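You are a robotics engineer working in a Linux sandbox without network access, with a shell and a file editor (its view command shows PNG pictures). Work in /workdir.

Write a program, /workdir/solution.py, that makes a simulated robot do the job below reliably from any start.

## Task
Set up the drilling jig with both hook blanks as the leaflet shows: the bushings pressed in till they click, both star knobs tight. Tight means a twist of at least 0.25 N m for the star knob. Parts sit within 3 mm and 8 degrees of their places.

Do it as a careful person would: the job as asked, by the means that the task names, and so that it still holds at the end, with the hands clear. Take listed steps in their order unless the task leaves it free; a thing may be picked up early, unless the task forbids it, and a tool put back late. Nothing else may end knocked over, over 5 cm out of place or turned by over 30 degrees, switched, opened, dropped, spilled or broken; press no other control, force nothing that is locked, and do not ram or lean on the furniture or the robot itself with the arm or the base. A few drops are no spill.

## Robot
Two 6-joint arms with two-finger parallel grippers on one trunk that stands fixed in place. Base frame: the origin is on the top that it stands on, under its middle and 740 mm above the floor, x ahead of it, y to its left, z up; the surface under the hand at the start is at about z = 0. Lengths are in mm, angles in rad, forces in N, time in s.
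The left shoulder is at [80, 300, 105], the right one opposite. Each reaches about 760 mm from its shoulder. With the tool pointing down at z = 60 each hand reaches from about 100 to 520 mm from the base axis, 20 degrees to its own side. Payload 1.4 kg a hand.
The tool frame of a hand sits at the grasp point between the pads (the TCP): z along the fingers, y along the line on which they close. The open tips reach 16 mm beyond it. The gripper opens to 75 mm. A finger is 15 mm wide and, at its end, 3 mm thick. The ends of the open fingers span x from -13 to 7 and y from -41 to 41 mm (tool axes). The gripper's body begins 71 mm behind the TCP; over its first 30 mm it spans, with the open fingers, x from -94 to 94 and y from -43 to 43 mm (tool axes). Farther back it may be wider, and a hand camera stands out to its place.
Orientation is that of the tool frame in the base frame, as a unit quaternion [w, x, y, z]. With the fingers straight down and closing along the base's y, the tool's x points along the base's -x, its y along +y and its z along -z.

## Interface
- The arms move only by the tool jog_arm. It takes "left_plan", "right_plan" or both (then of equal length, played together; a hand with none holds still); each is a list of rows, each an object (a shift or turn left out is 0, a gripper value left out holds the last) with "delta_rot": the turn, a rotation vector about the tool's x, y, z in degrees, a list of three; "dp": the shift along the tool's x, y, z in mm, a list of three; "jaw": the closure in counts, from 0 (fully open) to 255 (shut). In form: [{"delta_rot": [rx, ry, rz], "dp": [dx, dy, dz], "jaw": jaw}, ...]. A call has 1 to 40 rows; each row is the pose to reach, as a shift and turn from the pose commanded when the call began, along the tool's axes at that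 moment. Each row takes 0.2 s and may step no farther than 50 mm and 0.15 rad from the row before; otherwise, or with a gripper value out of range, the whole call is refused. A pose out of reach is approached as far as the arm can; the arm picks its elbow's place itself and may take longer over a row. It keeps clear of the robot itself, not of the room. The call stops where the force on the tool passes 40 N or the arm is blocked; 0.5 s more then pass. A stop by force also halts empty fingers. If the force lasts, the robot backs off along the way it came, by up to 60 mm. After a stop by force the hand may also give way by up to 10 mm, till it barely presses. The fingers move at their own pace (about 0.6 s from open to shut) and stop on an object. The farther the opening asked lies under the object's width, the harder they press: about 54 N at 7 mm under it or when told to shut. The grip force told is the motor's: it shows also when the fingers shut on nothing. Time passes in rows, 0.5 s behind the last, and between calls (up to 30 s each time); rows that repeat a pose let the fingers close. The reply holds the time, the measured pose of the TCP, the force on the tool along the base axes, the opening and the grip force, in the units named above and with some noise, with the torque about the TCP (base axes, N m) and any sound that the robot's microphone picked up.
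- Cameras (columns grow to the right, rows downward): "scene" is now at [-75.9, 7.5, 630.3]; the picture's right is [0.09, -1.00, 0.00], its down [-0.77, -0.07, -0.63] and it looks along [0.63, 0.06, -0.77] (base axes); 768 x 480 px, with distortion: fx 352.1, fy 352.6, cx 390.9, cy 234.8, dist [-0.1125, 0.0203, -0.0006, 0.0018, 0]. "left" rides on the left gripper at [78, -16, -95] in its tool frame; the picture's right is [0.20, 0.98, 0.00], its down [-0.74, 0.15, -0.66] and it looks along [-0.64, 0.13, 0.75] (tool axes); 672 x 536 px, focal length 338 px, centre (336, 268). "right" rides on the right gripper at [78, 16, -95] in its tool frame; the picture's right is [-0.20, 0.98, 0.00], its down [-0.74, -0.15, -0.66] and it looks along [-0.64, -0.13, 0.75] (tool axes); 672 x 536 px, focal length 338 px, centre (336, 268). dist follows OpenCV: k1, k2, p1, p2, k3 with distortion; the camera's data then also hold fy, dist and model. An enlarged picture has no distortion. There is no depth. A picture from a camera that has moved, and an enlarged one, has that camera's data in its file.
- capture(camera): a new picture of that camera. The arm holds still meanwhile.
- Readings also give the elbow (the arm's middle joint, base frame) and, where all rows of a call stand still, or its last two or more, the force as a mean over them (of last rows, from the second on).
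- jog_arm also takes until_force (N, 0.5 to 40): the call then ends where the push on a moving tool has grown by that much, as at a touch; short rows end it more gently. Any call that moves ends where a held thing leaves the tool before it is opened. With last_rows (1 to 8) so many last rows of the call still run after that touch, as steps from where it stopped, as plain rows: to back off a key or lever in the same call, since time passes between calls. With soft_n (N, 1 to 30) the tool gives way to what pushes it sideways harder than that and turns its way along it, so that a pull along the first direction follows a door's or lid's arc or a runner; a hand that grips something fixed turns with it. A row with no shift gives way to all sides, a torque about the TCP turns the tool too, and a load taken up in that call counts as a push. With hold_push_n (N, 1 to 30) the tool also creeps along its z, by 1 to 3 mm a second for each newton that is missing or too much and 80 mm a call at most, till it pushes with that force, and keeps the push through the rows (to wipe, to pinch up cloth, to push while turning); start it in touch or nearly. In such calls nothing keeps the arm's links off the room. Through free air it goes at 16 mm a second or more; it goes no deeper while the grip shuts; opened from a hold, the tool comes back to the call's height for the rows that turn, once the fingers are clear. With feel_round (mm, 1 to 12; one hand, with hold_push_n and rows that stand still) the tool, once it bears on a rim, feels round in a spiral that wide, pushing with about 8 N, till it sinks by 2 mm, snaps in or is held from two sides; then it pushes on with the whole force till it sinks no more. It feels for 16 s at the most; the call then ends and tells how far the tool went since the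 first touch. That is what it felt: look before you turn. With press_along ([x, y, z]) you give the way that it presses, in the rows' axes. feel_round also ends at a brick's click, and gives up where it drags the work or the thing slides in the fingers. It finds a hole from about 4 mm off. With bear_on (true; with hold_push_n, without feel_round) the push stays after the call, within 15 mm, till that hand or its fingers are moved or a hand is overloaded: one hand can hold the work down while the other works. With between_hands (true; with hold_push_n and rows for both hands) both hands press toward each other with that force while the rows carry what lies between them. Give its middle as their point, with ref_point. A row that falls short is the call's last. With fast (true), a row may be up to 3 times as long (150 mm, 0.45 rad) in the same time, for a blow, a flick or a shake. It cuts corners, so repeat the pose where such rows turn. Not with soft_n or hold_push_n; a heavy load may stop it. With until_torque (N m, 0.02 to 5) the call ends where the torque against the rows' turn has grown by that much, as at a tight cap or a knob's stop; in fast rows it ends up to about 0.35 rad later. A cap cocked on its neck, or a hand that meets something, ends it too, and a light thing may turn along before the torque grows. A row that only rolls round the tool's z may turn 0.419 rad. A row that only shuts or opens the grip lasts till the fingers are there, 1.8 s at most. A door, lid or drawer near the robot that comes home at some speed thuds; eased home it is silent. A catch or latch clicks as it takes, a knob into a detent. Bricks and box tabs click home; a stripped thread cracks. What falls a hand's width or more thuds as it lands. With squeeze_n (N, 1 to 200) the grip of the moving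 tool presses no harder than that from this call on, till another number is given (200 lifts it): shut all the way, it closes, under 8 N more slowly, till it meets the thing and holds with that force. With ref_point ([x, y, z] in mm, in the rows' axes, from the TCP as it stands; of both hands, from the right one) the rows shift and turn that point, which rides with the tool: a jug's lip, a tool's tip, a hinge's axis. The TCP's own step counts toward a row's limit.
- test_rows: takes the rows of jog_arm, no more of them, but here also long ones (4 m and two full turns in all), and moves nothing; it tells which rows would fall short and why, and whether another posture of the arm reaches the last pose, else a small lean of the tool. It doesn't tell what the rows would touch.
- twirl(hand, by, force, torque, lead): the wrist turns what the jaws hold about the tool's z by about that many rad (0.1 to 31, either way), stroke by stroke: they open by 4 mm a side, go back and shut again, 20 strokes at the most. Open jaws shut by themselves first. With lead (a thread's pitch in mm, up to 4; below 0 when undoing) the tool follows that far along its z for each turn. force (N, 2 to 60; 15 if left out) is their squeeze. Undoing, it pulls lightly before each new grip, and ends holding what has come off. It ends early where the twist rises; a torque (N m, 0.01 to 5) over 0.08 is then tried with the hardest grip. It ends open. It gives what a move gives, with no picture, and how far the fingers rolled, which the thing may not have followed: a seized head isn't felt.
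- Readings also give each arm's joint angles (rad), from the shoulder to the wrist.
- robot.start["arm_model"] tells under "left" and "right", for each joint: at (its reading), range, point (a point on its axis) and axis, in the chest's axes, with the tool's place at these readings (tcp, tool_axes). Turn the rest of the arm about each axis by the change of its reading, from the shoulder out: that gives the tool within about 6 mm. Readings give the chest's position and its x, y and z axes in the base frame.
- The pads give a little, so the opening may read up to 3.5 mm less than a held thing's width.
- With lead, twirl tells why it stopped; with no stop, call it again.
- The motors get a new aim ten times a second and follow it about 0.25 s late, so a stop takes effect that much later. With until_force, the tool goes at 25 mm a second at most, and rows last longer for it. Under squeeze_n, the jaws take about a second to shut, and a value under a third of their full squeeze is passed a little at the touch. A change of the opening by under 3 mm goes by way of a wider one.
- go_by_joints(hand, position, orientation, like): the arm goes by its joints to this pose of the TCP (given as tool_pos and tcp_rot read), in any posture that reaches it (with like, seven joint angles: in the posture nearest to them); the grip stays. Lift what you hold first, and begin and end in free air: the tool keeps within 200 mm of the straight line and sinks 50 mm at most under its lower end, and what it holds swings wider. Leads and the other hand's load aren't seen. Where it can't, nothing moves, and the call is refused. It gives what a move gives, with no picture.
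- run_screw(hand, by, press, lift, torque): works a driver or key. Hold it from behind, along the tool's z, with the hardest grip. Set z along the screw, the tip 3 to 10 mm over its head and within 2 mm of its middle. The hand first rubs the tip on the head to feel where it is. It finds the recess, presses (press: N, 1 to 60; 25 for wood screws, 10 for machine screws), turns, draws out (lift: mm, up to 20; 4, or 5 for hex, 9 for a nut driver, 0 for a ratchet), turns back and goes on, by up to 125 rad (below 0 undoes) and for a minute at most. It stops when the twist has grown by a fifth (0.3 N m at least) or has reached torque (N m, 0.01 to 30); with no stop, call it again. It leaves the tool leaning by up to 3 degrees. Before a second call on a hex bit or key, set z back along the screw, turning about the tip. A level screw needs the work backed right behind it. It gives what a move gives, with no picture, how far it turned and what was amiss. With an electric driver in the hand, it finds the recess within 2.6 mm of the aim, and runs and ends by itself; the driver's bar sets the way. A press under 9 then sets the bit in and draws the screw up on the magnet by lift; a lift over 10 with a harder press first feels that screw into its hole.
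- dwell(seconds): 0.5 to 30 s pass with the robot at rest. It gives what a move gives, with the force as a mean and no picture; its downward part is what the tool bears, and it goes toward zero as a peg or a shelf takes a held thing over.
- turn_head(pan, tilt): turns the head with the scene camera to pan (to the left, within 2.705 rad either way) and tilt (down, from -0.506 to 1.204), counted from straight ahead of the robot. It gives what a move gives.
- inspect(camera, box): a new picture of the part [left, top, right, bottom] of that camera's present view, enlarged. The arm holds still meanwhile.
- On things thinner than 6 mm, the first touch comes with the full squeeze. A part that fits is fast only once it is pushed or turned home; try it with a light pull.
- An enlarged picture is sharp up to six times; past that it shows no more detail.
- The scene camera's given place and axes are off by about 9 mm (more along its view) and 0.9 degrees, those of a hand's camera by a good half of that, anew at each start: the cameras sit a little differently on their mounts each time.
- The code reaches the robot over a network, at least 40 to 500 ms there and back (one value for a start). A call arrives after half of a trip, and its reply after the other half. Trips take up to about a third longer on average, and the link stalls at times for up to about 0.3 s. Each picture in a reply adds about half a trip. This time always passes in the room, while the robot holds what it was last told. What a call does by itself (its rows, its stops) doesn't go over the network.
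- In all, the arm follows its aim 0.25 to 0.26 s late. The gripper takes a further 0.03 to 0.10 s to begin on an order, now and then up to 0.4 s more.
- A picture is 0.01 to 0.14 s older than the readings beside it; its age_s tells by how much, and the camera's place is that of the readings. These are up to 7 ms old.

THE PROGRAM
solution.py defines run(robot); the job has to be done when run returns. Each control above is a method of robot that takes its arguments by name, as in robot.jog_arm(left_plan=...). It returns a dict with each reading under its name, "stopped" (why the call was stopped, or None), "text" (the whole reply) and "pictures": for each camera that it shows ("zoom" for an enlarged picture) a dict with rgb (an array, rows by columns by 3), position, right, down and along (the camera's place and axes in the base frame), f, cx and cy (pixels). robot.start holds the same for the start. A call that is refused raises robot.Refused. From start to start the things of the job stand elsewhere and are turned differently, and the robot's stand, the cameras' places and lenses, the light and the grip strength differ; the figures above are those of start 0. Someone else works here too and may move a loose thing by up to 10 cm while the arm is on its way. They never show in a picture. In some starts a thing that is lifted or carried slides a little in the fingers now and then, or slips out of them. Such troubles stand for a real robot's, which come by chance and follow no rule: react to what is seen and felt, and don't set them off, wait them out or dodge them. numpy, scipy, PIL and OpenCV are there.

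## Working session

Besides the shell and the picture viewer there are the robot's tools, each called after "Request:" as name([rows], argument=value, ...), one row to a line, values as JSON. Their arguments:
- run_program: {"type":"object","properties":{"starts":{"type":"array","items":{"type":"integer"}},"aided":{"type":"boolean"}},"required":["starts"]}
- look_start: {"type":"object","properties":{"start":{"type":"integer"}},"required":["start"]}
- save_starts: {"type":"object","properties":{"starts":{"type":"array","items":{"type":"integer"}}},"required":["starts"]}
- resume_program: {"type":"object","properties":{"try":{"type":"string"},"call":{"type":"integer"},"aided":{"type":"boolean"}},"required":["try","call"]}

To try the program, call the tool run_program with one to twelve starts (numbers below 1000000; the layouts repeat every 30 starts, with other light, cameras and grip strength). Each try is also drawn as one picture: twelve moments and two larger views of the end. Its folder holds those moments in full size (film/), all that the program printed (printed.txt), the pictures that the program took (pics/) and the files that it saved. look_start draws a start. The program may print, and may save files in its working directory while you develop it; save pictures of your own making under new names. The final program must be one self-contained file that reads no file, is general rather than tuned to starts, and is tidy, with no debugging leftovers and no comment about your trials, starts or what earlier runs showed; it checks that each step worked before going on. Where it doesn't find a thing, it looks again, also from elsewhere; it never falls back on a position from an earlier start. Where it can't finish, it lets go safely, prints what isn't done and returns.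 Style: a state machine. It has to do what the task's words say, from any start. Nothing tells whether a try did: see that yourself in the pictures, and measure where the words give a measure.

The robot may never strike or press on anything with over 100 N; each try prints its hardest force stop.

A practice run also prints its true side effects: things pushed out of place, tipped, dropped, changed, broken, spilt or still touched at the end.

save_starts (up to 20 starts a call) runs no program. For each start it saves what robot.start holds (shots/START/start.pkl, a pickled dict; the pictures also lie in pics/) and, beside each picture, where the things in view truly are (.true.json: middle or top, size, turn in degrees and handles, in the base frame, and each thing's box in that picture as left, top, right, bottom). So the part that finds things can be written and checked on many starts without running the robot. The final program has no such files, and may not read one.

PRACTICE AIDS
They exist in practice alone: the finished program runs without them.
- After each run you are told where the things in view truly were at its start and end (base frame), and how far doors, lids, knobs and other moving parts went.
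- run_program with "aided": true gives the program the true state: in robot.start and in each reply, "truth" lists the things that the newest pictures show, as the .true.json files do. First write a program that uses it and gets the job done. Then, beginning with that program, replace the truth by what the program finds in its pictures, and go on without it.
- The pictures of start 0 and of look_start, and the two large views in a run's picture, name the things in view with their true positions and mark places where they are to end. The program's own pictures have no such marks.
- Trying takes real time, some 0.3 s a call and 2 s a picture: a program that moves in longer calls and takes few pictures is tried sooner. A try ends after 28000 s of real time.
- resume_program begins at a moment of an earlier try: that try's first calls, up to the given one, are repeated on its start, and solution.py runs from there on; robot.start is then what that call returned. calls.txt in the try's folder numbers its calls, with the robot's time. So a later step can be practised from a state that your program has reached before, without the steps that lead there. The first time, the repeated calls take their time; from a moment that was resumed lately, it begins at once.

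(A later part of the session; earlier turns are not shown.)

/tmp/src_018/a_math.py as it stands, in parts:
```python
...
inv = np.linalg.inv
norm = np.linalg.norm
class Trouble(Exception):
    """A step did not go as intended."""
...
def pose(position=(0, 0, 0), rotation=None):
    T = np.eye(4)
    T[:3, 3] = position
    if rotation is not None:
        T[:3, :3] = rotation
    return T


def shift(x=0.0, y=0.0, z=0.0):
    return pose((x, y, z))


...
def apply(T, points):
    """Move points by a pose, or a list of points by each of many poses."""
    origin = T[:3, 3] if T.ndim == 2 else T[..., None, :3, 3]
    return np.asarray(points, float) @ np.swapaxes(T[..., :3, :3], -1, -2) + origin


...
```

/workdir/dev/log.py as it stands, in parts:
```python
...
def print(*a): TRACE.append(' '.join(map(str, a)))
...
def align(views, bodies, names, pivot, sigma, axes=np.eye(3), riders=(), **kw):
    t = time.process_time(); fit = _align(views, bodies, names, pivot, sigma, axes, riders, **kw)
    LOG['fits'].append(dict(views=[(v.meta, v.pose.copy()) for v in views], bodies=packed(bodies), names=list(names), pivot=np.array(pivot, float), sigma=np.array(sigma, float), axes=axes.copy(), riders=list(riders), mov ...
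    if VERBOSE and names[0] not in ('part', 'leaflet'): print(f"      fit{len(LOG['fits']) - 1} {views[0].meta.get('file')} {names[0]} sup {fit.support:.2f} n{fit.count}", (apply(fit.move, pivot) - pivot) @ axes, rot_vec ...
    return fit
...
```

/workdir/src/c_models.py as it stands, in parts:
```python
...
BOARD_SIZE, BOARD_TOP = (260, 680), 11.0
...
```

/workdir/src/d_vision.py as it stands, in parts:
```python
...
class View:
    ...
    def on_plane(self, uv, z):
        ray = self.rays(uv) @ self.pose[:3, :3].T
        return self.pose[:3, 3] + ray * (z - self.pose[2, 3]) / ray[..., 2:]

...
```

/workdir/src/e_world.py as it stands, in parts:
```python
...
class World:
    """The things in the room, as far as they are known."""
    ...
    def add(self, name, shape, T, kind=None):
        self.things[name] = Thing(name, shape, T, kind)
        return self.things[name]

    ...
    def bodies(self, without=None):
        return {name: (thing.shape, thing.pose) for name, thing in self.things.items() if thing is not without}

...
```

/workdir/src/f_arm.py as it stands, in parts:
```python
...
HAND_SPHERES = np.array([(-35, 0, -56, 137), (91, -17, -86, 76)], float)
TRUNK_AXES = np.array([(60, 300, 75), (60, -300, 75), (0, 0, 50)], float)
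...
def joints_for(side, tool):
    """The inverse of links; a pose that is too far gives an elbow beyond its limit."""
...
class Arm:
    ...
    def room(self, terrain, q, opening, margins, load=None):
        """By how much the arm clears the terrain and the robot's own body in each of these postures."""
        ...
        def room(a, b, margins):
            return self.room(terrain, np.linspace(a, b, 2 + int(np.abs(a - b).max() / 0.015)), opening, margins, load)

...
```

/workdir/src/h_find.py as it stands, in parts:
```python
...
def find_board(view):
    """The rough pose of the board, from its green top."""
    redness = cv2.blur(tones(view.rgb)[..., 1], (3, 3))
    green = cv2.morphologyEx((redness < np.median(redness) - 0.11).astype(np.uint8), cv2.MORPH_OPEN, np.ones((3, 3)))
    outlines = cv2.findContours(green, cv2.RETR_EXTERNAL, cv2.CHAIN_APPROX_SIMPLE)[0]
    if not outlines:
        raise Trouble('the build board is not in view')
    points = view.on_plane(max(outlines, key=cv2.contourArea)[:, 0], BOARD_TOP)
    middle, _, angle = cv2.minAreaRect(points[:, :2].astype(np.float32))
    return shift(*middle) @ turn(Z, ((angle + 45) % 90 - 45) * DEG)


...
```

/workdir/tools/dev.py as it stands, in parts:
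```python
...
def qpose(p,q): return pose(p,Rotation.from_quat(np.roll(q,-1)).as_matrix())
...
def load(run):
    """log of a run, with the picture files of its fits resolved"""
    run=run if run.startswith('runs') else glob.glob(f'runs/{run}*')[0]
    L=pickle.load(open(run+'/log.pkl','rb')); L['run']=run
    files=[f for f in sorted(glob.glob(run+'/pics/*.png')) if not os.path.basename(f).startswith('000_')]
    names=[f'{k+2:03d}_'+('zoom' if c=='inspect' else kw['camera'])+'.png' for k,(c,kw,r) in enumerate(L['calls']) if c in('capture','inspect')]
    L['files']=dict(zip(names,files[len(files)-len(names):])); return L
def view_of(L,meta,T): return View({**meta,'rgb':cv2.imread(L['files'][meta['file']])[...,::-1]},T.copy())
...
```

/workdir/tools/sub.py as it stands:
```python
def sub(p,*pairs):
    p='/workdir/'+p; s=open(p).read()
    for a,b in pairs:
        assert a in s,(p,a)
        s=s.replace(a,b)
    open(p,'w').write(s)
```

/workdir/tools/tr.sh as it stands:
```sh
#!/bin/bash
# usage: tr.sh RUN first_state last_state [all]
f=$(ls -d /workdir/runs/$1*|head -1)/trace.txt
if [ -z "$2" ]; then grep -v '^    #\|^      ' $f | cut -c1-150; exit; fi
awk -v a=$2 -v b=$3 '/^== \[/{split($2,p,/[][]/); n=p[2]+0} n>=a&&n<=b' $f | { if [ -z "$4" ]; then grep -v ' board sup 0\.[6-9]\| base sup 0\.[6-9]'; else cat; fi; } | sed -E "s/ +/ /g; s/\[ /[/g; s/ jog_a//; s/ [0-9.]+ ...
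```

View /tmp/m.png

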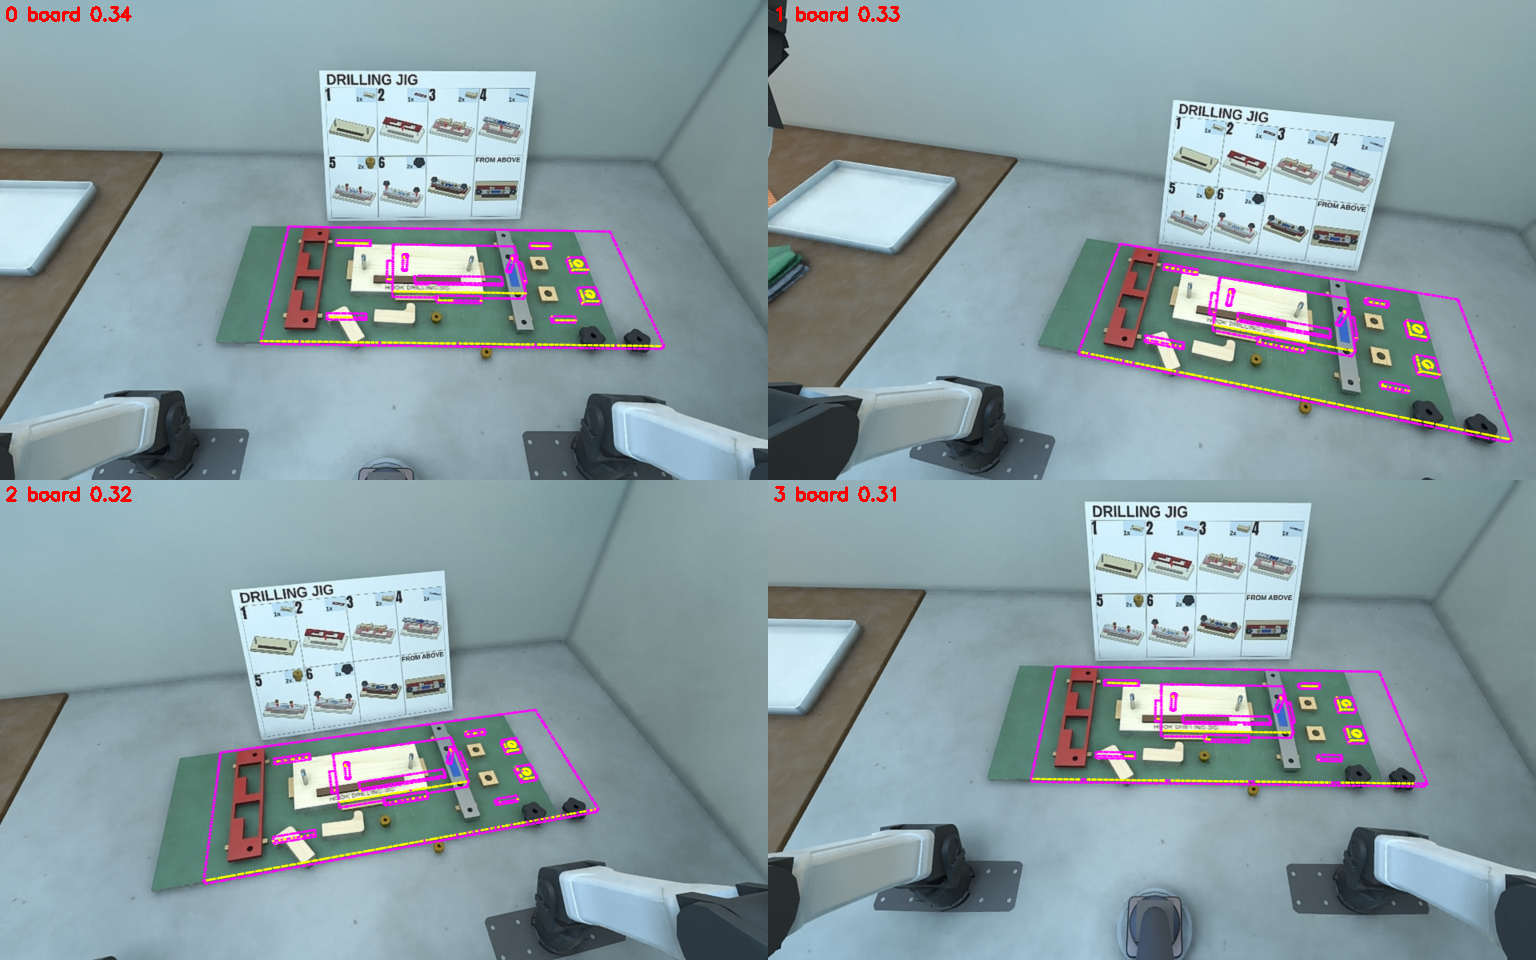

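```bash
cd /workdir && python - <<'E'
exec(open('tools/sub.py').read())
sub('src/h_find.py',("""    \"\"\"The rough pose of the board, from its green top.\"\"\"""","""    \"\"\"The rough pose of the board, from the green patches that fit within its size.\"\"\""""),
("""    if not outlines:
        raise Trouble('the build board is not in view')
    points = view.on_plane(max(outlines, key=cv2.contourArea)[:, 0], BOARD_TOP)
    middle, _, angle = cv2.minAreaRect(points[:, :2].astype(np.float32))
""","""    points = np.zeros((0, 2), np.float32)
    for outline in sorted(outlines, key=cv2.contourArea, reverse=True)[:6]:
        more = np.vstack([points, view.on_plane(outline[:, 0], BOARD_TOP)[:, :2]]).astype(np.float32)
        if np.all(np.sort(cv2.minAreaRect(more)[1]) < np.add(BOARD_SIZE, 45)):
            points = more
    if not len(points):
        raise Trouble('the build board is not in view')
    middle, _, angle = cv2.minAreaRect(points)
"""))
E
cat > /tmp/t.py <<'E'
exec(open('/workdir/tools/dev.py').read())
for r in sorted(glob.glob('runs/0[12][028]_*')):
    try: L=load(r); f=L['fits'][0]; meta=f['views'][0][0]
    except Exception as e: continue
    if 'position' not in meta: continue
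    given=pose(meta['position'],Rotation.from_matrix(np.stack([meta['right'],meta['down'],meta['along']],1)).as_matrix()); v=view_of(L,meta,given)
    B=find_board(v); v.pose=inv(B)@given
    fit = align([v], World().bodies(), ['board', 'fittings', 'base'], (0, 0, 0), (10, 10, 10, 1, 1, 1.5), riders=['table'])
    print(r[5:],f'{fit.support:.2f}',fit.move[:3,3].round(),end=' | ')
E
OMP_NUM_THREADS=1 python /tmp/t.py; echo; tools/tr.sh 020_start13 | tail -42 | grep -v "CHOOSE\|RECOVER\|SURVEY"; grep -n "out of reach" runs/020_start13/trace.txt runs/020_start3/trace.txt | cut -c1-520 | head -12
```

```text
010_start0 0.80 [ 3.  0. -3.] | 010_start8 0.80 [ 2. -1. -1.] | 012_start1 0.88 [-8. -4. 12.] | 012_start11 0.86 [ 11.  -2. -18.] | 012_start13 0.80 [-7. -2. 12.] | 012_start14 0.77 [  6.  -3. -11.] | 012_start16 0.85 [ 2. -1. -1.] | 012_start18 0.80 [-3.  3.  8.] | 012_start19 0.84 [-1. -2. -0.] | 012_start2 0.78 [-4.  0. 10.] | 012_start3 0.81 [ 4.  0. -5.] | 012_start5 0.84 [  8.   1. -11.] | 012_start7 0.86 [  9.  -3. -13.] | 012_start9 0.83 [-6. -3. 11.] | 018_start0 0.80 [ 3.  0. -3.] | 018_start13 0.80 [-7. -2. 11.] | 018_start14 0.78 [  6.  -3. -11.] | 018_start16 0.87 [ 2. -2. -1.] | 018_start2 0.81 [-6.  1. 11.] | 018_start4 0.85 [-4. -3.  5.] | 018_start8 0.84 [ 0. -1. -1.] | 018_start9 0.83 [-7. -3. 11.] | 020_start1 0.84 [-8. -4. 12.] | 020_start10 0.87 [ 6. -4. -9.] | 020_start13 0.79 [-7. -2. 12.] | 020_start14 0.78 [  7.  -3. -11.] | 020_start16 0.84 [ 1. -1. -1.] | 020_start18 0.78 [-3.  3.  8.] | 020_start19 0.86 [-2. -2.  0.] | 020_start2 0.83 [-5.  1. 10.] | 020_start3 0.81 [ 4.  0. -5.] | 020_start5 0.84 [  8.   1. -11.] | 020_start6 0.81 [-3. -2.  6.] | 020_start7 0.85 [  9.  -3. -13.] | 
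== [25] call 92 t185 APPROACH right blank left lean -7 skew 0 pinch (25, 0, 4.5) 1 final False
== [26] call 95 t208 GRASP right blank left lean -8 skew 0 pinch (25, 0, 4.5) 1 final False
grasp: the left arm fell short
== [30] call 104 t222 APPROACH right blank left lean -37 skew -15 pinch (25, 0, 4.5) 1 final False
== [31] call 107 t244 APPROACH right blank left lean -23 skew 0 pinch (0, -4.5, 0) 0 final False
== [32] call 110 t250 APPROACH right blank left lean -37 skew -15 pinch (25, 0, 4.5) 1 final False
approach: the left arm fell short
== [36] call 117 t261 APPROACH right blank left lean -7 skew 0 pinch (25, 0, 4.5) 1 final False
== [37] call 120 t283 APPROACH right blank left lean -22 skew 0 pinch (0, -4.5, 0) 0 final False
== [38] call 123 t289 APPROACH right blank left lean -15 skew 0 pinch (25, 0, 4.5) 1 final False
== [39] call 126 t294 GRASP right blank left lean -15 skew 0 pinch (25, 0, 4.5) 1 final False
grasp: the left arm fell short
== [43] call 135 t307 APPROACH right blank left lean -37 skew -15 pinch (25, 0, 4.5) 1 final False
== [44] call 138 t328 APPROACH right blank left lean -22 skew 0 pinch (0, -4.5, 0) 0 final False
== [45] call 141 t334 APPROACH right blank left lean -37 skew -15 pinch (25, 0, 4.5) 1 final False
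approach: the left arm fell short
== [49] call 148 t346 APPROACH right blank left lean -7 skew 0 pinch (25, 0, 4.5) 1 final False
== [50] call 151 t369 GRASP right blank left lean -7 skew 0 pinch (25, 0, 4.5) 1 final False
grasp: the left arm fell short
== [54] call 160 t382 APPROACH right blank left lean -37 skew -15 pinch (25, 0, 4.5) 1 final False
== [55] call 164 t407 GIVE_UP right blank 
== [56] call 164 t407 FINISH right blank 
Not done: the right blank is not in place; the guide bar is not in place; the left bushing is not in place; the right bushing is not in place; the lef
left errors [ 7.55  0.45 -1.68] [ 0.22 -0.73 -0.01  0.73 -0.45  2.18  0.17 -1.63] mount [ 74.99 -14.68 -92.71]
right errors [-11.37   1.15   1.4 ] [-0.4  -0.14  0.03 -0.13 -0.09 -2.28  0.66 -1.76] mount [  88.63   15.78 -100.71]
runs/020_start13/trace.txt:131:    #74 t142.8 jog_a l n3 {'until_force': 14} tool [-160.75  216.68   35.82] F [0.9, -0.7, 1.2] Tz 0.01 w 52.8 0.1  left hand out of reach, approached as far as the arm can: row 3 (row 3: the arm would meet the robot's body; short by 5.0 mm and 0.0 rad)
runs/020_start13/trace.txt:159:    #86 t177.4 jog_a l n3 {'until_force': 14} tool [-161.56  214.47   38.58] F [0.1, 1.1, 0.8] Tz -0.02 w 52.8 0.1  left hand out of reach, approached as far as the arm can: row 3 (row 3: the arm would meet the robot's body; short by 10.0 mm and 0.0 rad)
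runs/020_start13/trace.txt:187:    #98 t213.5 jog_a l n3 {'until_force': 14} tool [-160.57  217.1    37.49] F [-0.1, -0.4, 0.4] Tz 0.0 w 52.8 0.0  left hand out of reach, approached as far as the arm can: row 3 (row 3: the arm would meet the robot's body; short by 7.0 mm and 0.0 rad)
runs/020_start13/trace.txt:218:    #111 t253.4 jog_a l n11  tool [-161.08  232.13   73.94] F [-0.8, 1.3, -0.1] Tz 0.05 w 61.8 0.0  left hand out of reach, approached as far as the arm can: row 7 (row 7: the arm would meet the robot's body; short by 3.0 mm and 0.122 rad)
runs/020_start13/trace.txt:256:    #129 t298.6 jog_a l n3 {'until_force': 14} tool [-160.71  214.14   37.33] F [-0.5, 0.3, 1.0] Tz 0.02 w 52.8 0.1  left hand out of reach, approached as far as the arm can: row 3 (row 3: the arm would meet the robot's body; short by 8.0 mm and 0.0 rad)
runs/020_start13/trace.txt:287:    #142 t337.6 jog_a l n11  tool [-161.26  232.35   73.87] F [-0.8, -0.6, -0.3] Tz 0.04 w 61.8 0.1  left hand out of reach, approached as far as the arm can: row 7 (row 7: the arm would meet the robot's body; short by 3.0 mm and 0.14 rad)
runs/020_start13/trace.txt:315:    #154 t374.0 jog_a l n3 {'until_force': 14} tool [-159.79  215.04   35.86] F [0.9, 0.7, 1.0] Tz -0.02 w 52.8 0.0  left hand out of reach, approached as far as the arm can: row 3 (row 3: the arm would meet the robot's body; short by 6.0 mm and 0.0 rad)
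runs/020_start3/trace.txt:124:    #72 t174.7 jog_a l n4 {'until_force': 14} tool [-167.68  194.04   37.22] F [-0.2, 0.0, 1.0] Tz -0.01 w 36.9 0.2  left hand out of reach, approached as far as the arm can: row 4 (row 4: the arm would meet the robot's body; short by 8.0 mm and 0.0 rad)
runs/020_start3/trace.txt:624:    #417 t985.7 jog_a l n1  tool [11.46 97.21 83.44] F [-0.4, -1.2, 0.2] Tz -0.01 w 54.6 0.0  left hand out of reach, approached as far as the arm can: row 1 (row 1: the arm can't take that pose from this posture; short by 0.0 mm and 0.052 rad)
```

```bash
cd /workdir && cat > /tmp/t.py <<'E'
exec(open('/workdir/tools/dev.py').read())
ev=[]
for r in sorted(glob.glob('runs/0*/log.pkl')):
    L=pickle.load(open(r,'rb'))
    if not isinstance(L,dict) or 'calls' not in L: continue
    for k,c in enumerate(L['calls']):
        if len(c)!=3: continue
        c,kw,rep=c
        if "robot's body" in rep.get('text','') and c=='jog_arm':
            h='left' if 'left_plan' in kw else 'right'; side=1 if h=='left' else -1
            T=qpose(rep[h+'_tool_pos'],rep[h+'_tcp_rot']); q=joints_for(side,inv(shift(60,300*side,105))@T)
            cen=apply(T,HAND_SPHERES[:,:3]*(1,side,1))[:,None]; aside=norm(cen[...,:2]-TRUNK_AXES[:,:2],axis=-1); over=np.maximum(cen[...,2]-TRUNK_AXES[:,2],0); room=np.hypot(aside,over)-HAND_SPHERES[:,3:]
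            i=np.unravel_index(room.argmin(),room.shape)
            print(r[5:-8],k+1,h[0],'p',T[:3,3].round(),'z',T[:3,2],'x',T[:3,0],f'room {room.min():.0f}',tuple(map(int,i)),'q',q,'w',rep[h+'_gripper_width'],rep['text'].split('short by')[1][:20])
E
python /tmp/t.py; ls exp
```

```text
016_start13 71 l p [144. 240.  69.] z [ 0.04  0.09 -1.  ] x [0.22 0.97 0.09] room -5 (0, 0) q [ 1.04 -0.52  2.45  1.27  1.65 -0.75] w 36.9  4.0 mm and 0.0 rad)
016_start13 78 l p [154. 233.  92.] z [ 0.11  0.05 -0.99] x [0.21 0.97 0.07] room 12 (0, 0) q [ 1.06 -0.55  2.37  1.31  1.69 -0.73] w 36.9  15.0 mm and 0.07 ra
016_start13 85 l p [153. 234.  93.] z [ 0.1   0.04 -0.99] x [0.22 0.97 0.07] room 11 (0, 0) q [ 1.05 -0.55  2.36  1.32  1.68 -0.74] w 36.9  13.0 mm and 0.052 r
016_start13 92 l p [152. 234.  96.] z [ 0.1   0.05 -0.99] x [0.22 0.97 0.07] room 12 (0, 0) q [ 1.06 -0.55  2.35  1.33  1.68 -0.73] w 36.9  15.0 mm and 0.07 ra
016_start13 99 l p [154. 232.  93.] z [ 0.11  0.04 -0.99] x [0.21 0.98 0.06] room 13 (0, 0) q [ 1.05 -0.55  2.36  1.31  1.68 -0.74] w 36.9  15.0 mm and 0.07 ra
016_start13 106 l p [154. 235.  96.] z [ 0.12  0.04 -0.99] x [0.22 0.97 0.06] room 12 (0, 0) q [ 1.06 -0.57  2.36  1.33  1.69 -0.74] w 36.9  17.0 mm and 0.07 ra
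016_start13 113 l p [154. 234.  96.] z [ 0.11  0.05 -0.99] x [0.22 0.97 0.07] room 12 (0, 0) q [ 1.06 -0.56  2.36  1.33  1.69 -0.74] w 36.9  17.0 mm and 0.07 ra
016_start13 120 l p [154. 234.  96.] z [ 0.12  0.04 -0.99] x [0.22 0.97 0.06] room 12 (0, 0) q [ 1.06 -0.57  2.36  1.33  1.69 -0.74] w 36.9  17.0 mm and 0.07 ra
016_start13 127 l p [152. 233.  97.] z [ 0.11  0.04 -0.99] x [0.21 0.98 0.06] room 13 (0, 0) q [ 1.06 -0.56  2.35  1.33  1.68 -0.73] w 36.9  16.0 mm and 0.07 ra
016_start13 134 l p [154. 233.  95.] z [ 0.12  0.04 -0.99] x [0.22 0.97 0.06] room 12 (0, 0) q [ 1.06 -0.57  2.36  1.32  1.69 -0.74] w 36.9  17.0 mm and 0.07 ra
016_start13 141 l p [152. 234.  98.] z [ 0.11  0.04 -0.99] x [0.22 0.97 0.06] room 13 (0, 0) q [ 1.06 -0.57  2.35  1.33  1.69 -0.73] w 36.9  17.0 mm and 0.07 ra
016_start13 148 l p [156. 234.  94.] z [ 0.12  0.04 -0.99] x [0.21 0.97 0.06] room 12 (0, 0) q [ 1.04 -0.56  2.37  1.31  1.69 -0.75] w 36.9  16.0 mm and 0.07 ra
016_start13 155 l p [155. 235.  97.] z [ 0.11  0.04 -0.99] x [0.21 0.97 0.06] room 13 (0, 0) q [ 1.04 -0.57  2.36  1.33  1.69 -0.75] w 36.9  18.0 mm and 0.07 ra
016_start13 162 l p [152. 233.  96.] z [ 0.11  0.04 -0.99] x [0.22 0.97 0.07] room 12 (0, 0) q [ 1.07 -0.56  2.36  1.33  1.69 -0.73] w 36.9  18.0 mm and 0.07 ra
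018_start14 418 r p [  5. -59. 222.] z [-0.1   0.49 -0.87] x [ 0.96 -0.17 -0.21] room 106 (0, 2) q [ 2.02 -0.41  1.84  1.2   1.7  -0.92] w 75.0  32.0 mm and 0.07 ra
020_start13 74 l p [141. 206.  34.] z [ 0.04  0.08 -1.  ] x [0.22 0.97 0.09] room 14 (0, 0) q [ 1.16 -0.35  2.49  1.05  1.64 -0.63] w 52.8  5.0 mm and 0.0 rad)
020_start13 86 l p [139. 205.  36.] z [ 0.06  0.21 -0.97] x [0.22 0.95 0.22] room 19 (0, 0) q [ 1.24 -0.21  2.44  1.1   1.7  -0.55] w 52.8  10.0 mm and 0.0 rad
020_start13 98 l p [141. 206.  35.] z [ 0.04  0.09 -1.  ] x [0.22 0.97 0.1 ] room 14 (0, 0) q [ 1.16 -0.34  2.49  1.06  1.64 -0.63] w 52.8  7.0 mm and 0.0 rad)
020_start13 111 l p [141. 224.  70.] z [-0.17  0.42 -0.89] x [-0.56  0.7   0.43] room 31 (0, 0) q [0.92 0.01 2.22 1.36 1.69 0.02] w 61.8  3.0 mm and 0.122 ra
020_start13 129 l p [140. 205.  35.] z [ 0.06  0.21 -0.98] x [0.22 0.95 0.22] room 19 (0, 0) q [ 1.24 -0.21  2.44  1.09  1.7  -0.55] w 52.8  8.0 mm and 0.0 rad)
020_start13 142 l p [141. 224.  70.] z [-0.17  0.42 -0.89] x [-0.57  0.7   0.43] room 31 (0, 0) q [0.92 0.01 2.22 1.36 1.69 0.03] w 61.8  3.0 mm and 0.14 rad
020_start13 154 l p [141. 205.  34.] z [ 0.03  0.09 -1.  ] x [0.23 0.97 0.09] room 15 (0, 0) q [ 1.16 -0.34  2.49  1.05  1.64 -0.64] w 52.8  6.0 mm and 0.0 rad)
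020_start14 72 l p [ 27. 189.  79.] z [ 0.59  0.01 -0.81] x [0.8  0.09 0.59] room 14 (0, 0) q [ 2.53 -0.01  2.3   1.39  1.91 -0.42] w 52.9  17.0 mm and 0.0 rad
020_start14 86 l p [ 31. 188.  79.] z [ 0.6 -0.  -0.8] x [0.8  0.09 0.59] room 12 (0, 0) q [ 2.53 -0.02  2.32  1.38  1.93 -0.42] w 52.9  18.0 mm and 0.0 rad
020_start14 100 l p [ 70. 186.  69.] z [-0.01  0.47 -0.88] x [-0.08  0.88  0.47] room 20 (0, 2) q [1.5  0.07 2.18 1.37 1.59 0.02] w 75.0  13.0 mm and 0.0 rad
020_start14 114 l p [ 37. 183.  79.] z [ 0.6  -0.02 -0.8 ] x [0.8  0.11 0.59] room 12 (0, 0) q [ 2.5  -0.03  2.33  1.37  1.95 -0.44] w 52.9  19.0 mm and 0.017 r
020_start14 128 l p [ 69. 189.  71.] z [-0.02  0.47 -0.88] x [-0.07  0.88  0.47] room 22 (0, 2) q [1.51 0.06 2.19 1.39 1.59 0.01] w 75.0  15.0 mm and 0.0 rad
020_start14 141 l p [ 36. 183.  79.] z [ 0.37 -0.02 -0.93] x [0.92 0.1  0.37] room 12 (0, 0) q [ 2.39 -0.26  2.36  1.31  1.84 -0.61] w 52.9  12.0 mm and 0.0 rad
020_start14 152 l p [ 16. 148. 132.] z [ 0.54 -0.54 -0.65] x [0.82 0.5  0.27] room 56 (0, 0) q [ 2.67 -0.18  2.26  1.41  2.38  0.11] w 52.9  4.0 mm and 0.017 ra
020_start14 165 l p [ 71. 186.  71.] z [-0.01  0.45 -0.89] x [-0.08  0.89  0.45] room 22 (0, 2) q [1.5  0.05 2.18 1.38 1.59 0.01] w 75.0  17.0 mm and 0.017 r
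020_start14 178 l p [ 35. 186.  81.] z [ 0.24 -0.02 -0.97] x [0.91 0.36 0.22] room 16 (0, 0) q [ 2.27 -0.36  2.36  1.29  1.77 -0.5 ] w 61.9  17.0 mm and 0.0 rad
020_start14 191 l p [104. 201.  78.] z [-0.47 -0.04 -0.88] x [-0.87  0.19  0.46] room 13 (0, 0) q [ 0.56 -0.13  2.32  1.35  1.28  0.32] w 46.0  18.0 mm and 0.0 rad
020_start14 262 l p [ 73. 183.  71.] z [-0.01  0.43 -0.9 ] x [-0.06  0.9   0.43] room 22 (0, 2) q [ 1.49  0.03  2.19  1.37  1.59 -0.01] w 75.0  9.0 mm and 0.052 ra
020_start14 285 l p [ 33. 186.  79.] z [ 0.59  0.01 -0.8 ] x [0.8  0.1  0.59] room 13 (0, 0) q [ 2.5  -0.01  2.31  1.38  1.92 -0.44] w 52.9  16.0 mm and 0.017 r
020_start14 299 l p [ 36. 185.  79.] z [ 0.5  -0.01 -0.87] x [0.86 0.1  0.49] room 10 (0, 0) q [ 2.46 -0.14  2.35  1.35  1.9  -0.52] w 52.9  17.0 mm and 0.052 r
020_start14 313 l p [ 69. 187.  71.] z [-0.02  0.46 -0.89] x [-0.08  0.88  0.47] room 22 (0, 2) q [1.5  0.06 2.18 1.38 1.58 0.02] w 75.0  15.0 mm and 0.0 rad
020_start14 326 l p [ 35. 185.  80.] z [ 0.37 -0.02 -0.93] x [0.92 0.1  0.37] room 11 (0, 0) q [ 2.4  -0.26  2.36  1.32  1.84 -0.6 ] w 52.9  12.0 mm and 0.0 rad
020_start14 340 l p [ 68. 187.  68.] z [-0.02  0.47 -0.88] x [-0.08  0.88  0.47] room 20 (0, 2) q [1.51 0.07 2.19 1.37 1.58 0.02] w 75.0  12.0 mm and 0.0 rad
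020_start14 354 l p [ 38. 184.  81.] z [ 0.25 -0.02 -0.97] x [0.91 0.36 0.22] room 16 (0, 0) q [ 2.25 -0.36  2.36  1.29  1.78 -0.51] w 61.9  18.0 mm and 0.0 rad
020_start14 368 l p [ 30. 186.  78.] z [ 0.69  0.   -0.72] x [0.72 0.1  0.69] room 15 (0, 0) q [ 2.55  0.11  2.29  1.41  1.97 -0.36] w 52.9  17.0 mm and 0.0 rad
020_start14 381 l p [104. 206.  78.] z [-0.47 -0.03 -0.88] x [-0.87  0.2   0.46] room 9 (0, 0) q [ 0.55 -0.14  2.33  1.36  1.29  0.29] w 46.0  17.0 mm and 0.0 rad
020_start14 394 l p [ 72. 184.  70.] z [-0.02  0.46 -0.89] x [-0.09  0.88  0.46] room 21 (0, 2) q [1.49 0.06 2.18 1.38 1.59 0.01] w 75.0  14.0 mm and 0.017 r
020_start14 407 l p [ 34. 184.  80.] z [ 0.59 -0.01 -0.81] x [0.8  0.1  0.59] room 14 (0, 0) q [ 2.5  -0.02  2.32  1.38  1.94 -0.45] w 52.9  17.0 mm and 0.0 rad
020_start3 72 l p [144. 192.  40.] z [ 0.26  0.4  -0.88] x [-0.17  0.92  0.37] room 20 (1, 0) q [ 1.35  0.04  2.32  1.15  1.92 -0.04] w 36.9  8.0 mm and 0.0 rad)
base.py
e1.py
e2.py
e3.py
e4.py
kin.py
util.py
```

```bash
cd /workdir && wc -l src/*.py && ls && cat /tmp/t.py
```

```text
   105 src/a_math.py
   122 src/b_shape.py
   256 src/c_models.py
   270 src/d_vision.py
    77 src/e_world.py
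   319 src/f_arm.py
   151 src/g_plan.py
   173 src/h_find.py
   182 src/i_sight.py
   449 src/j_job.py
  2104 total
dev
exp
pics
runs
shots
solution.py
src
src_old
start0
tools
view
exec(open('/workdir/tools/dev.py').read())
ev=[]
for r in sorted(glob.glob('runs/0*/log.pkl')):
    L=pickle.load(open(r,'rb'))
    if not isinstance(L,dict) or 'calls' not in L: continue
    for k,c in enumerate(L['calls']):
        if len(c)!=3: continue
        c,kw,rep=c
        if "robot's body" in rep.get('text','') and c=='jog_arm':
            h='left' if 'left_plan' in kw else 'right'; side=1 if h=='left' else -1
            T=qpose(rep[h+'_tool_pos'],rep[h+'_tcp_rot']); q=joints_for(side,inv(shift(60,300*side,105))@T)
            cen=apply(T,HAND_SPHERES[:,:3]*(1,side,1))[:,None]; aside=norm(cen[...,:2]-TRUNK_AXES[:,:2],axis=-1); over=np.maximum(cen[...,2]-TRUNK_AXES[:,2],0); room=np.hypot(aside,over)-HAND_SPHERES[:,3:]
            i=np.unravel_index(room.argmin(),room.shape)
            print(r[5:-8],k+1,h[0],'p',T[:3,3].round(),'z',T[:3,2],'x',T[:3,0],f'room {room.min():.0f}',tuple(map(int,i)),'q',q,'w',rep[h+'_gripper_width'],rep['text'].split('short by')[1][:20])
```

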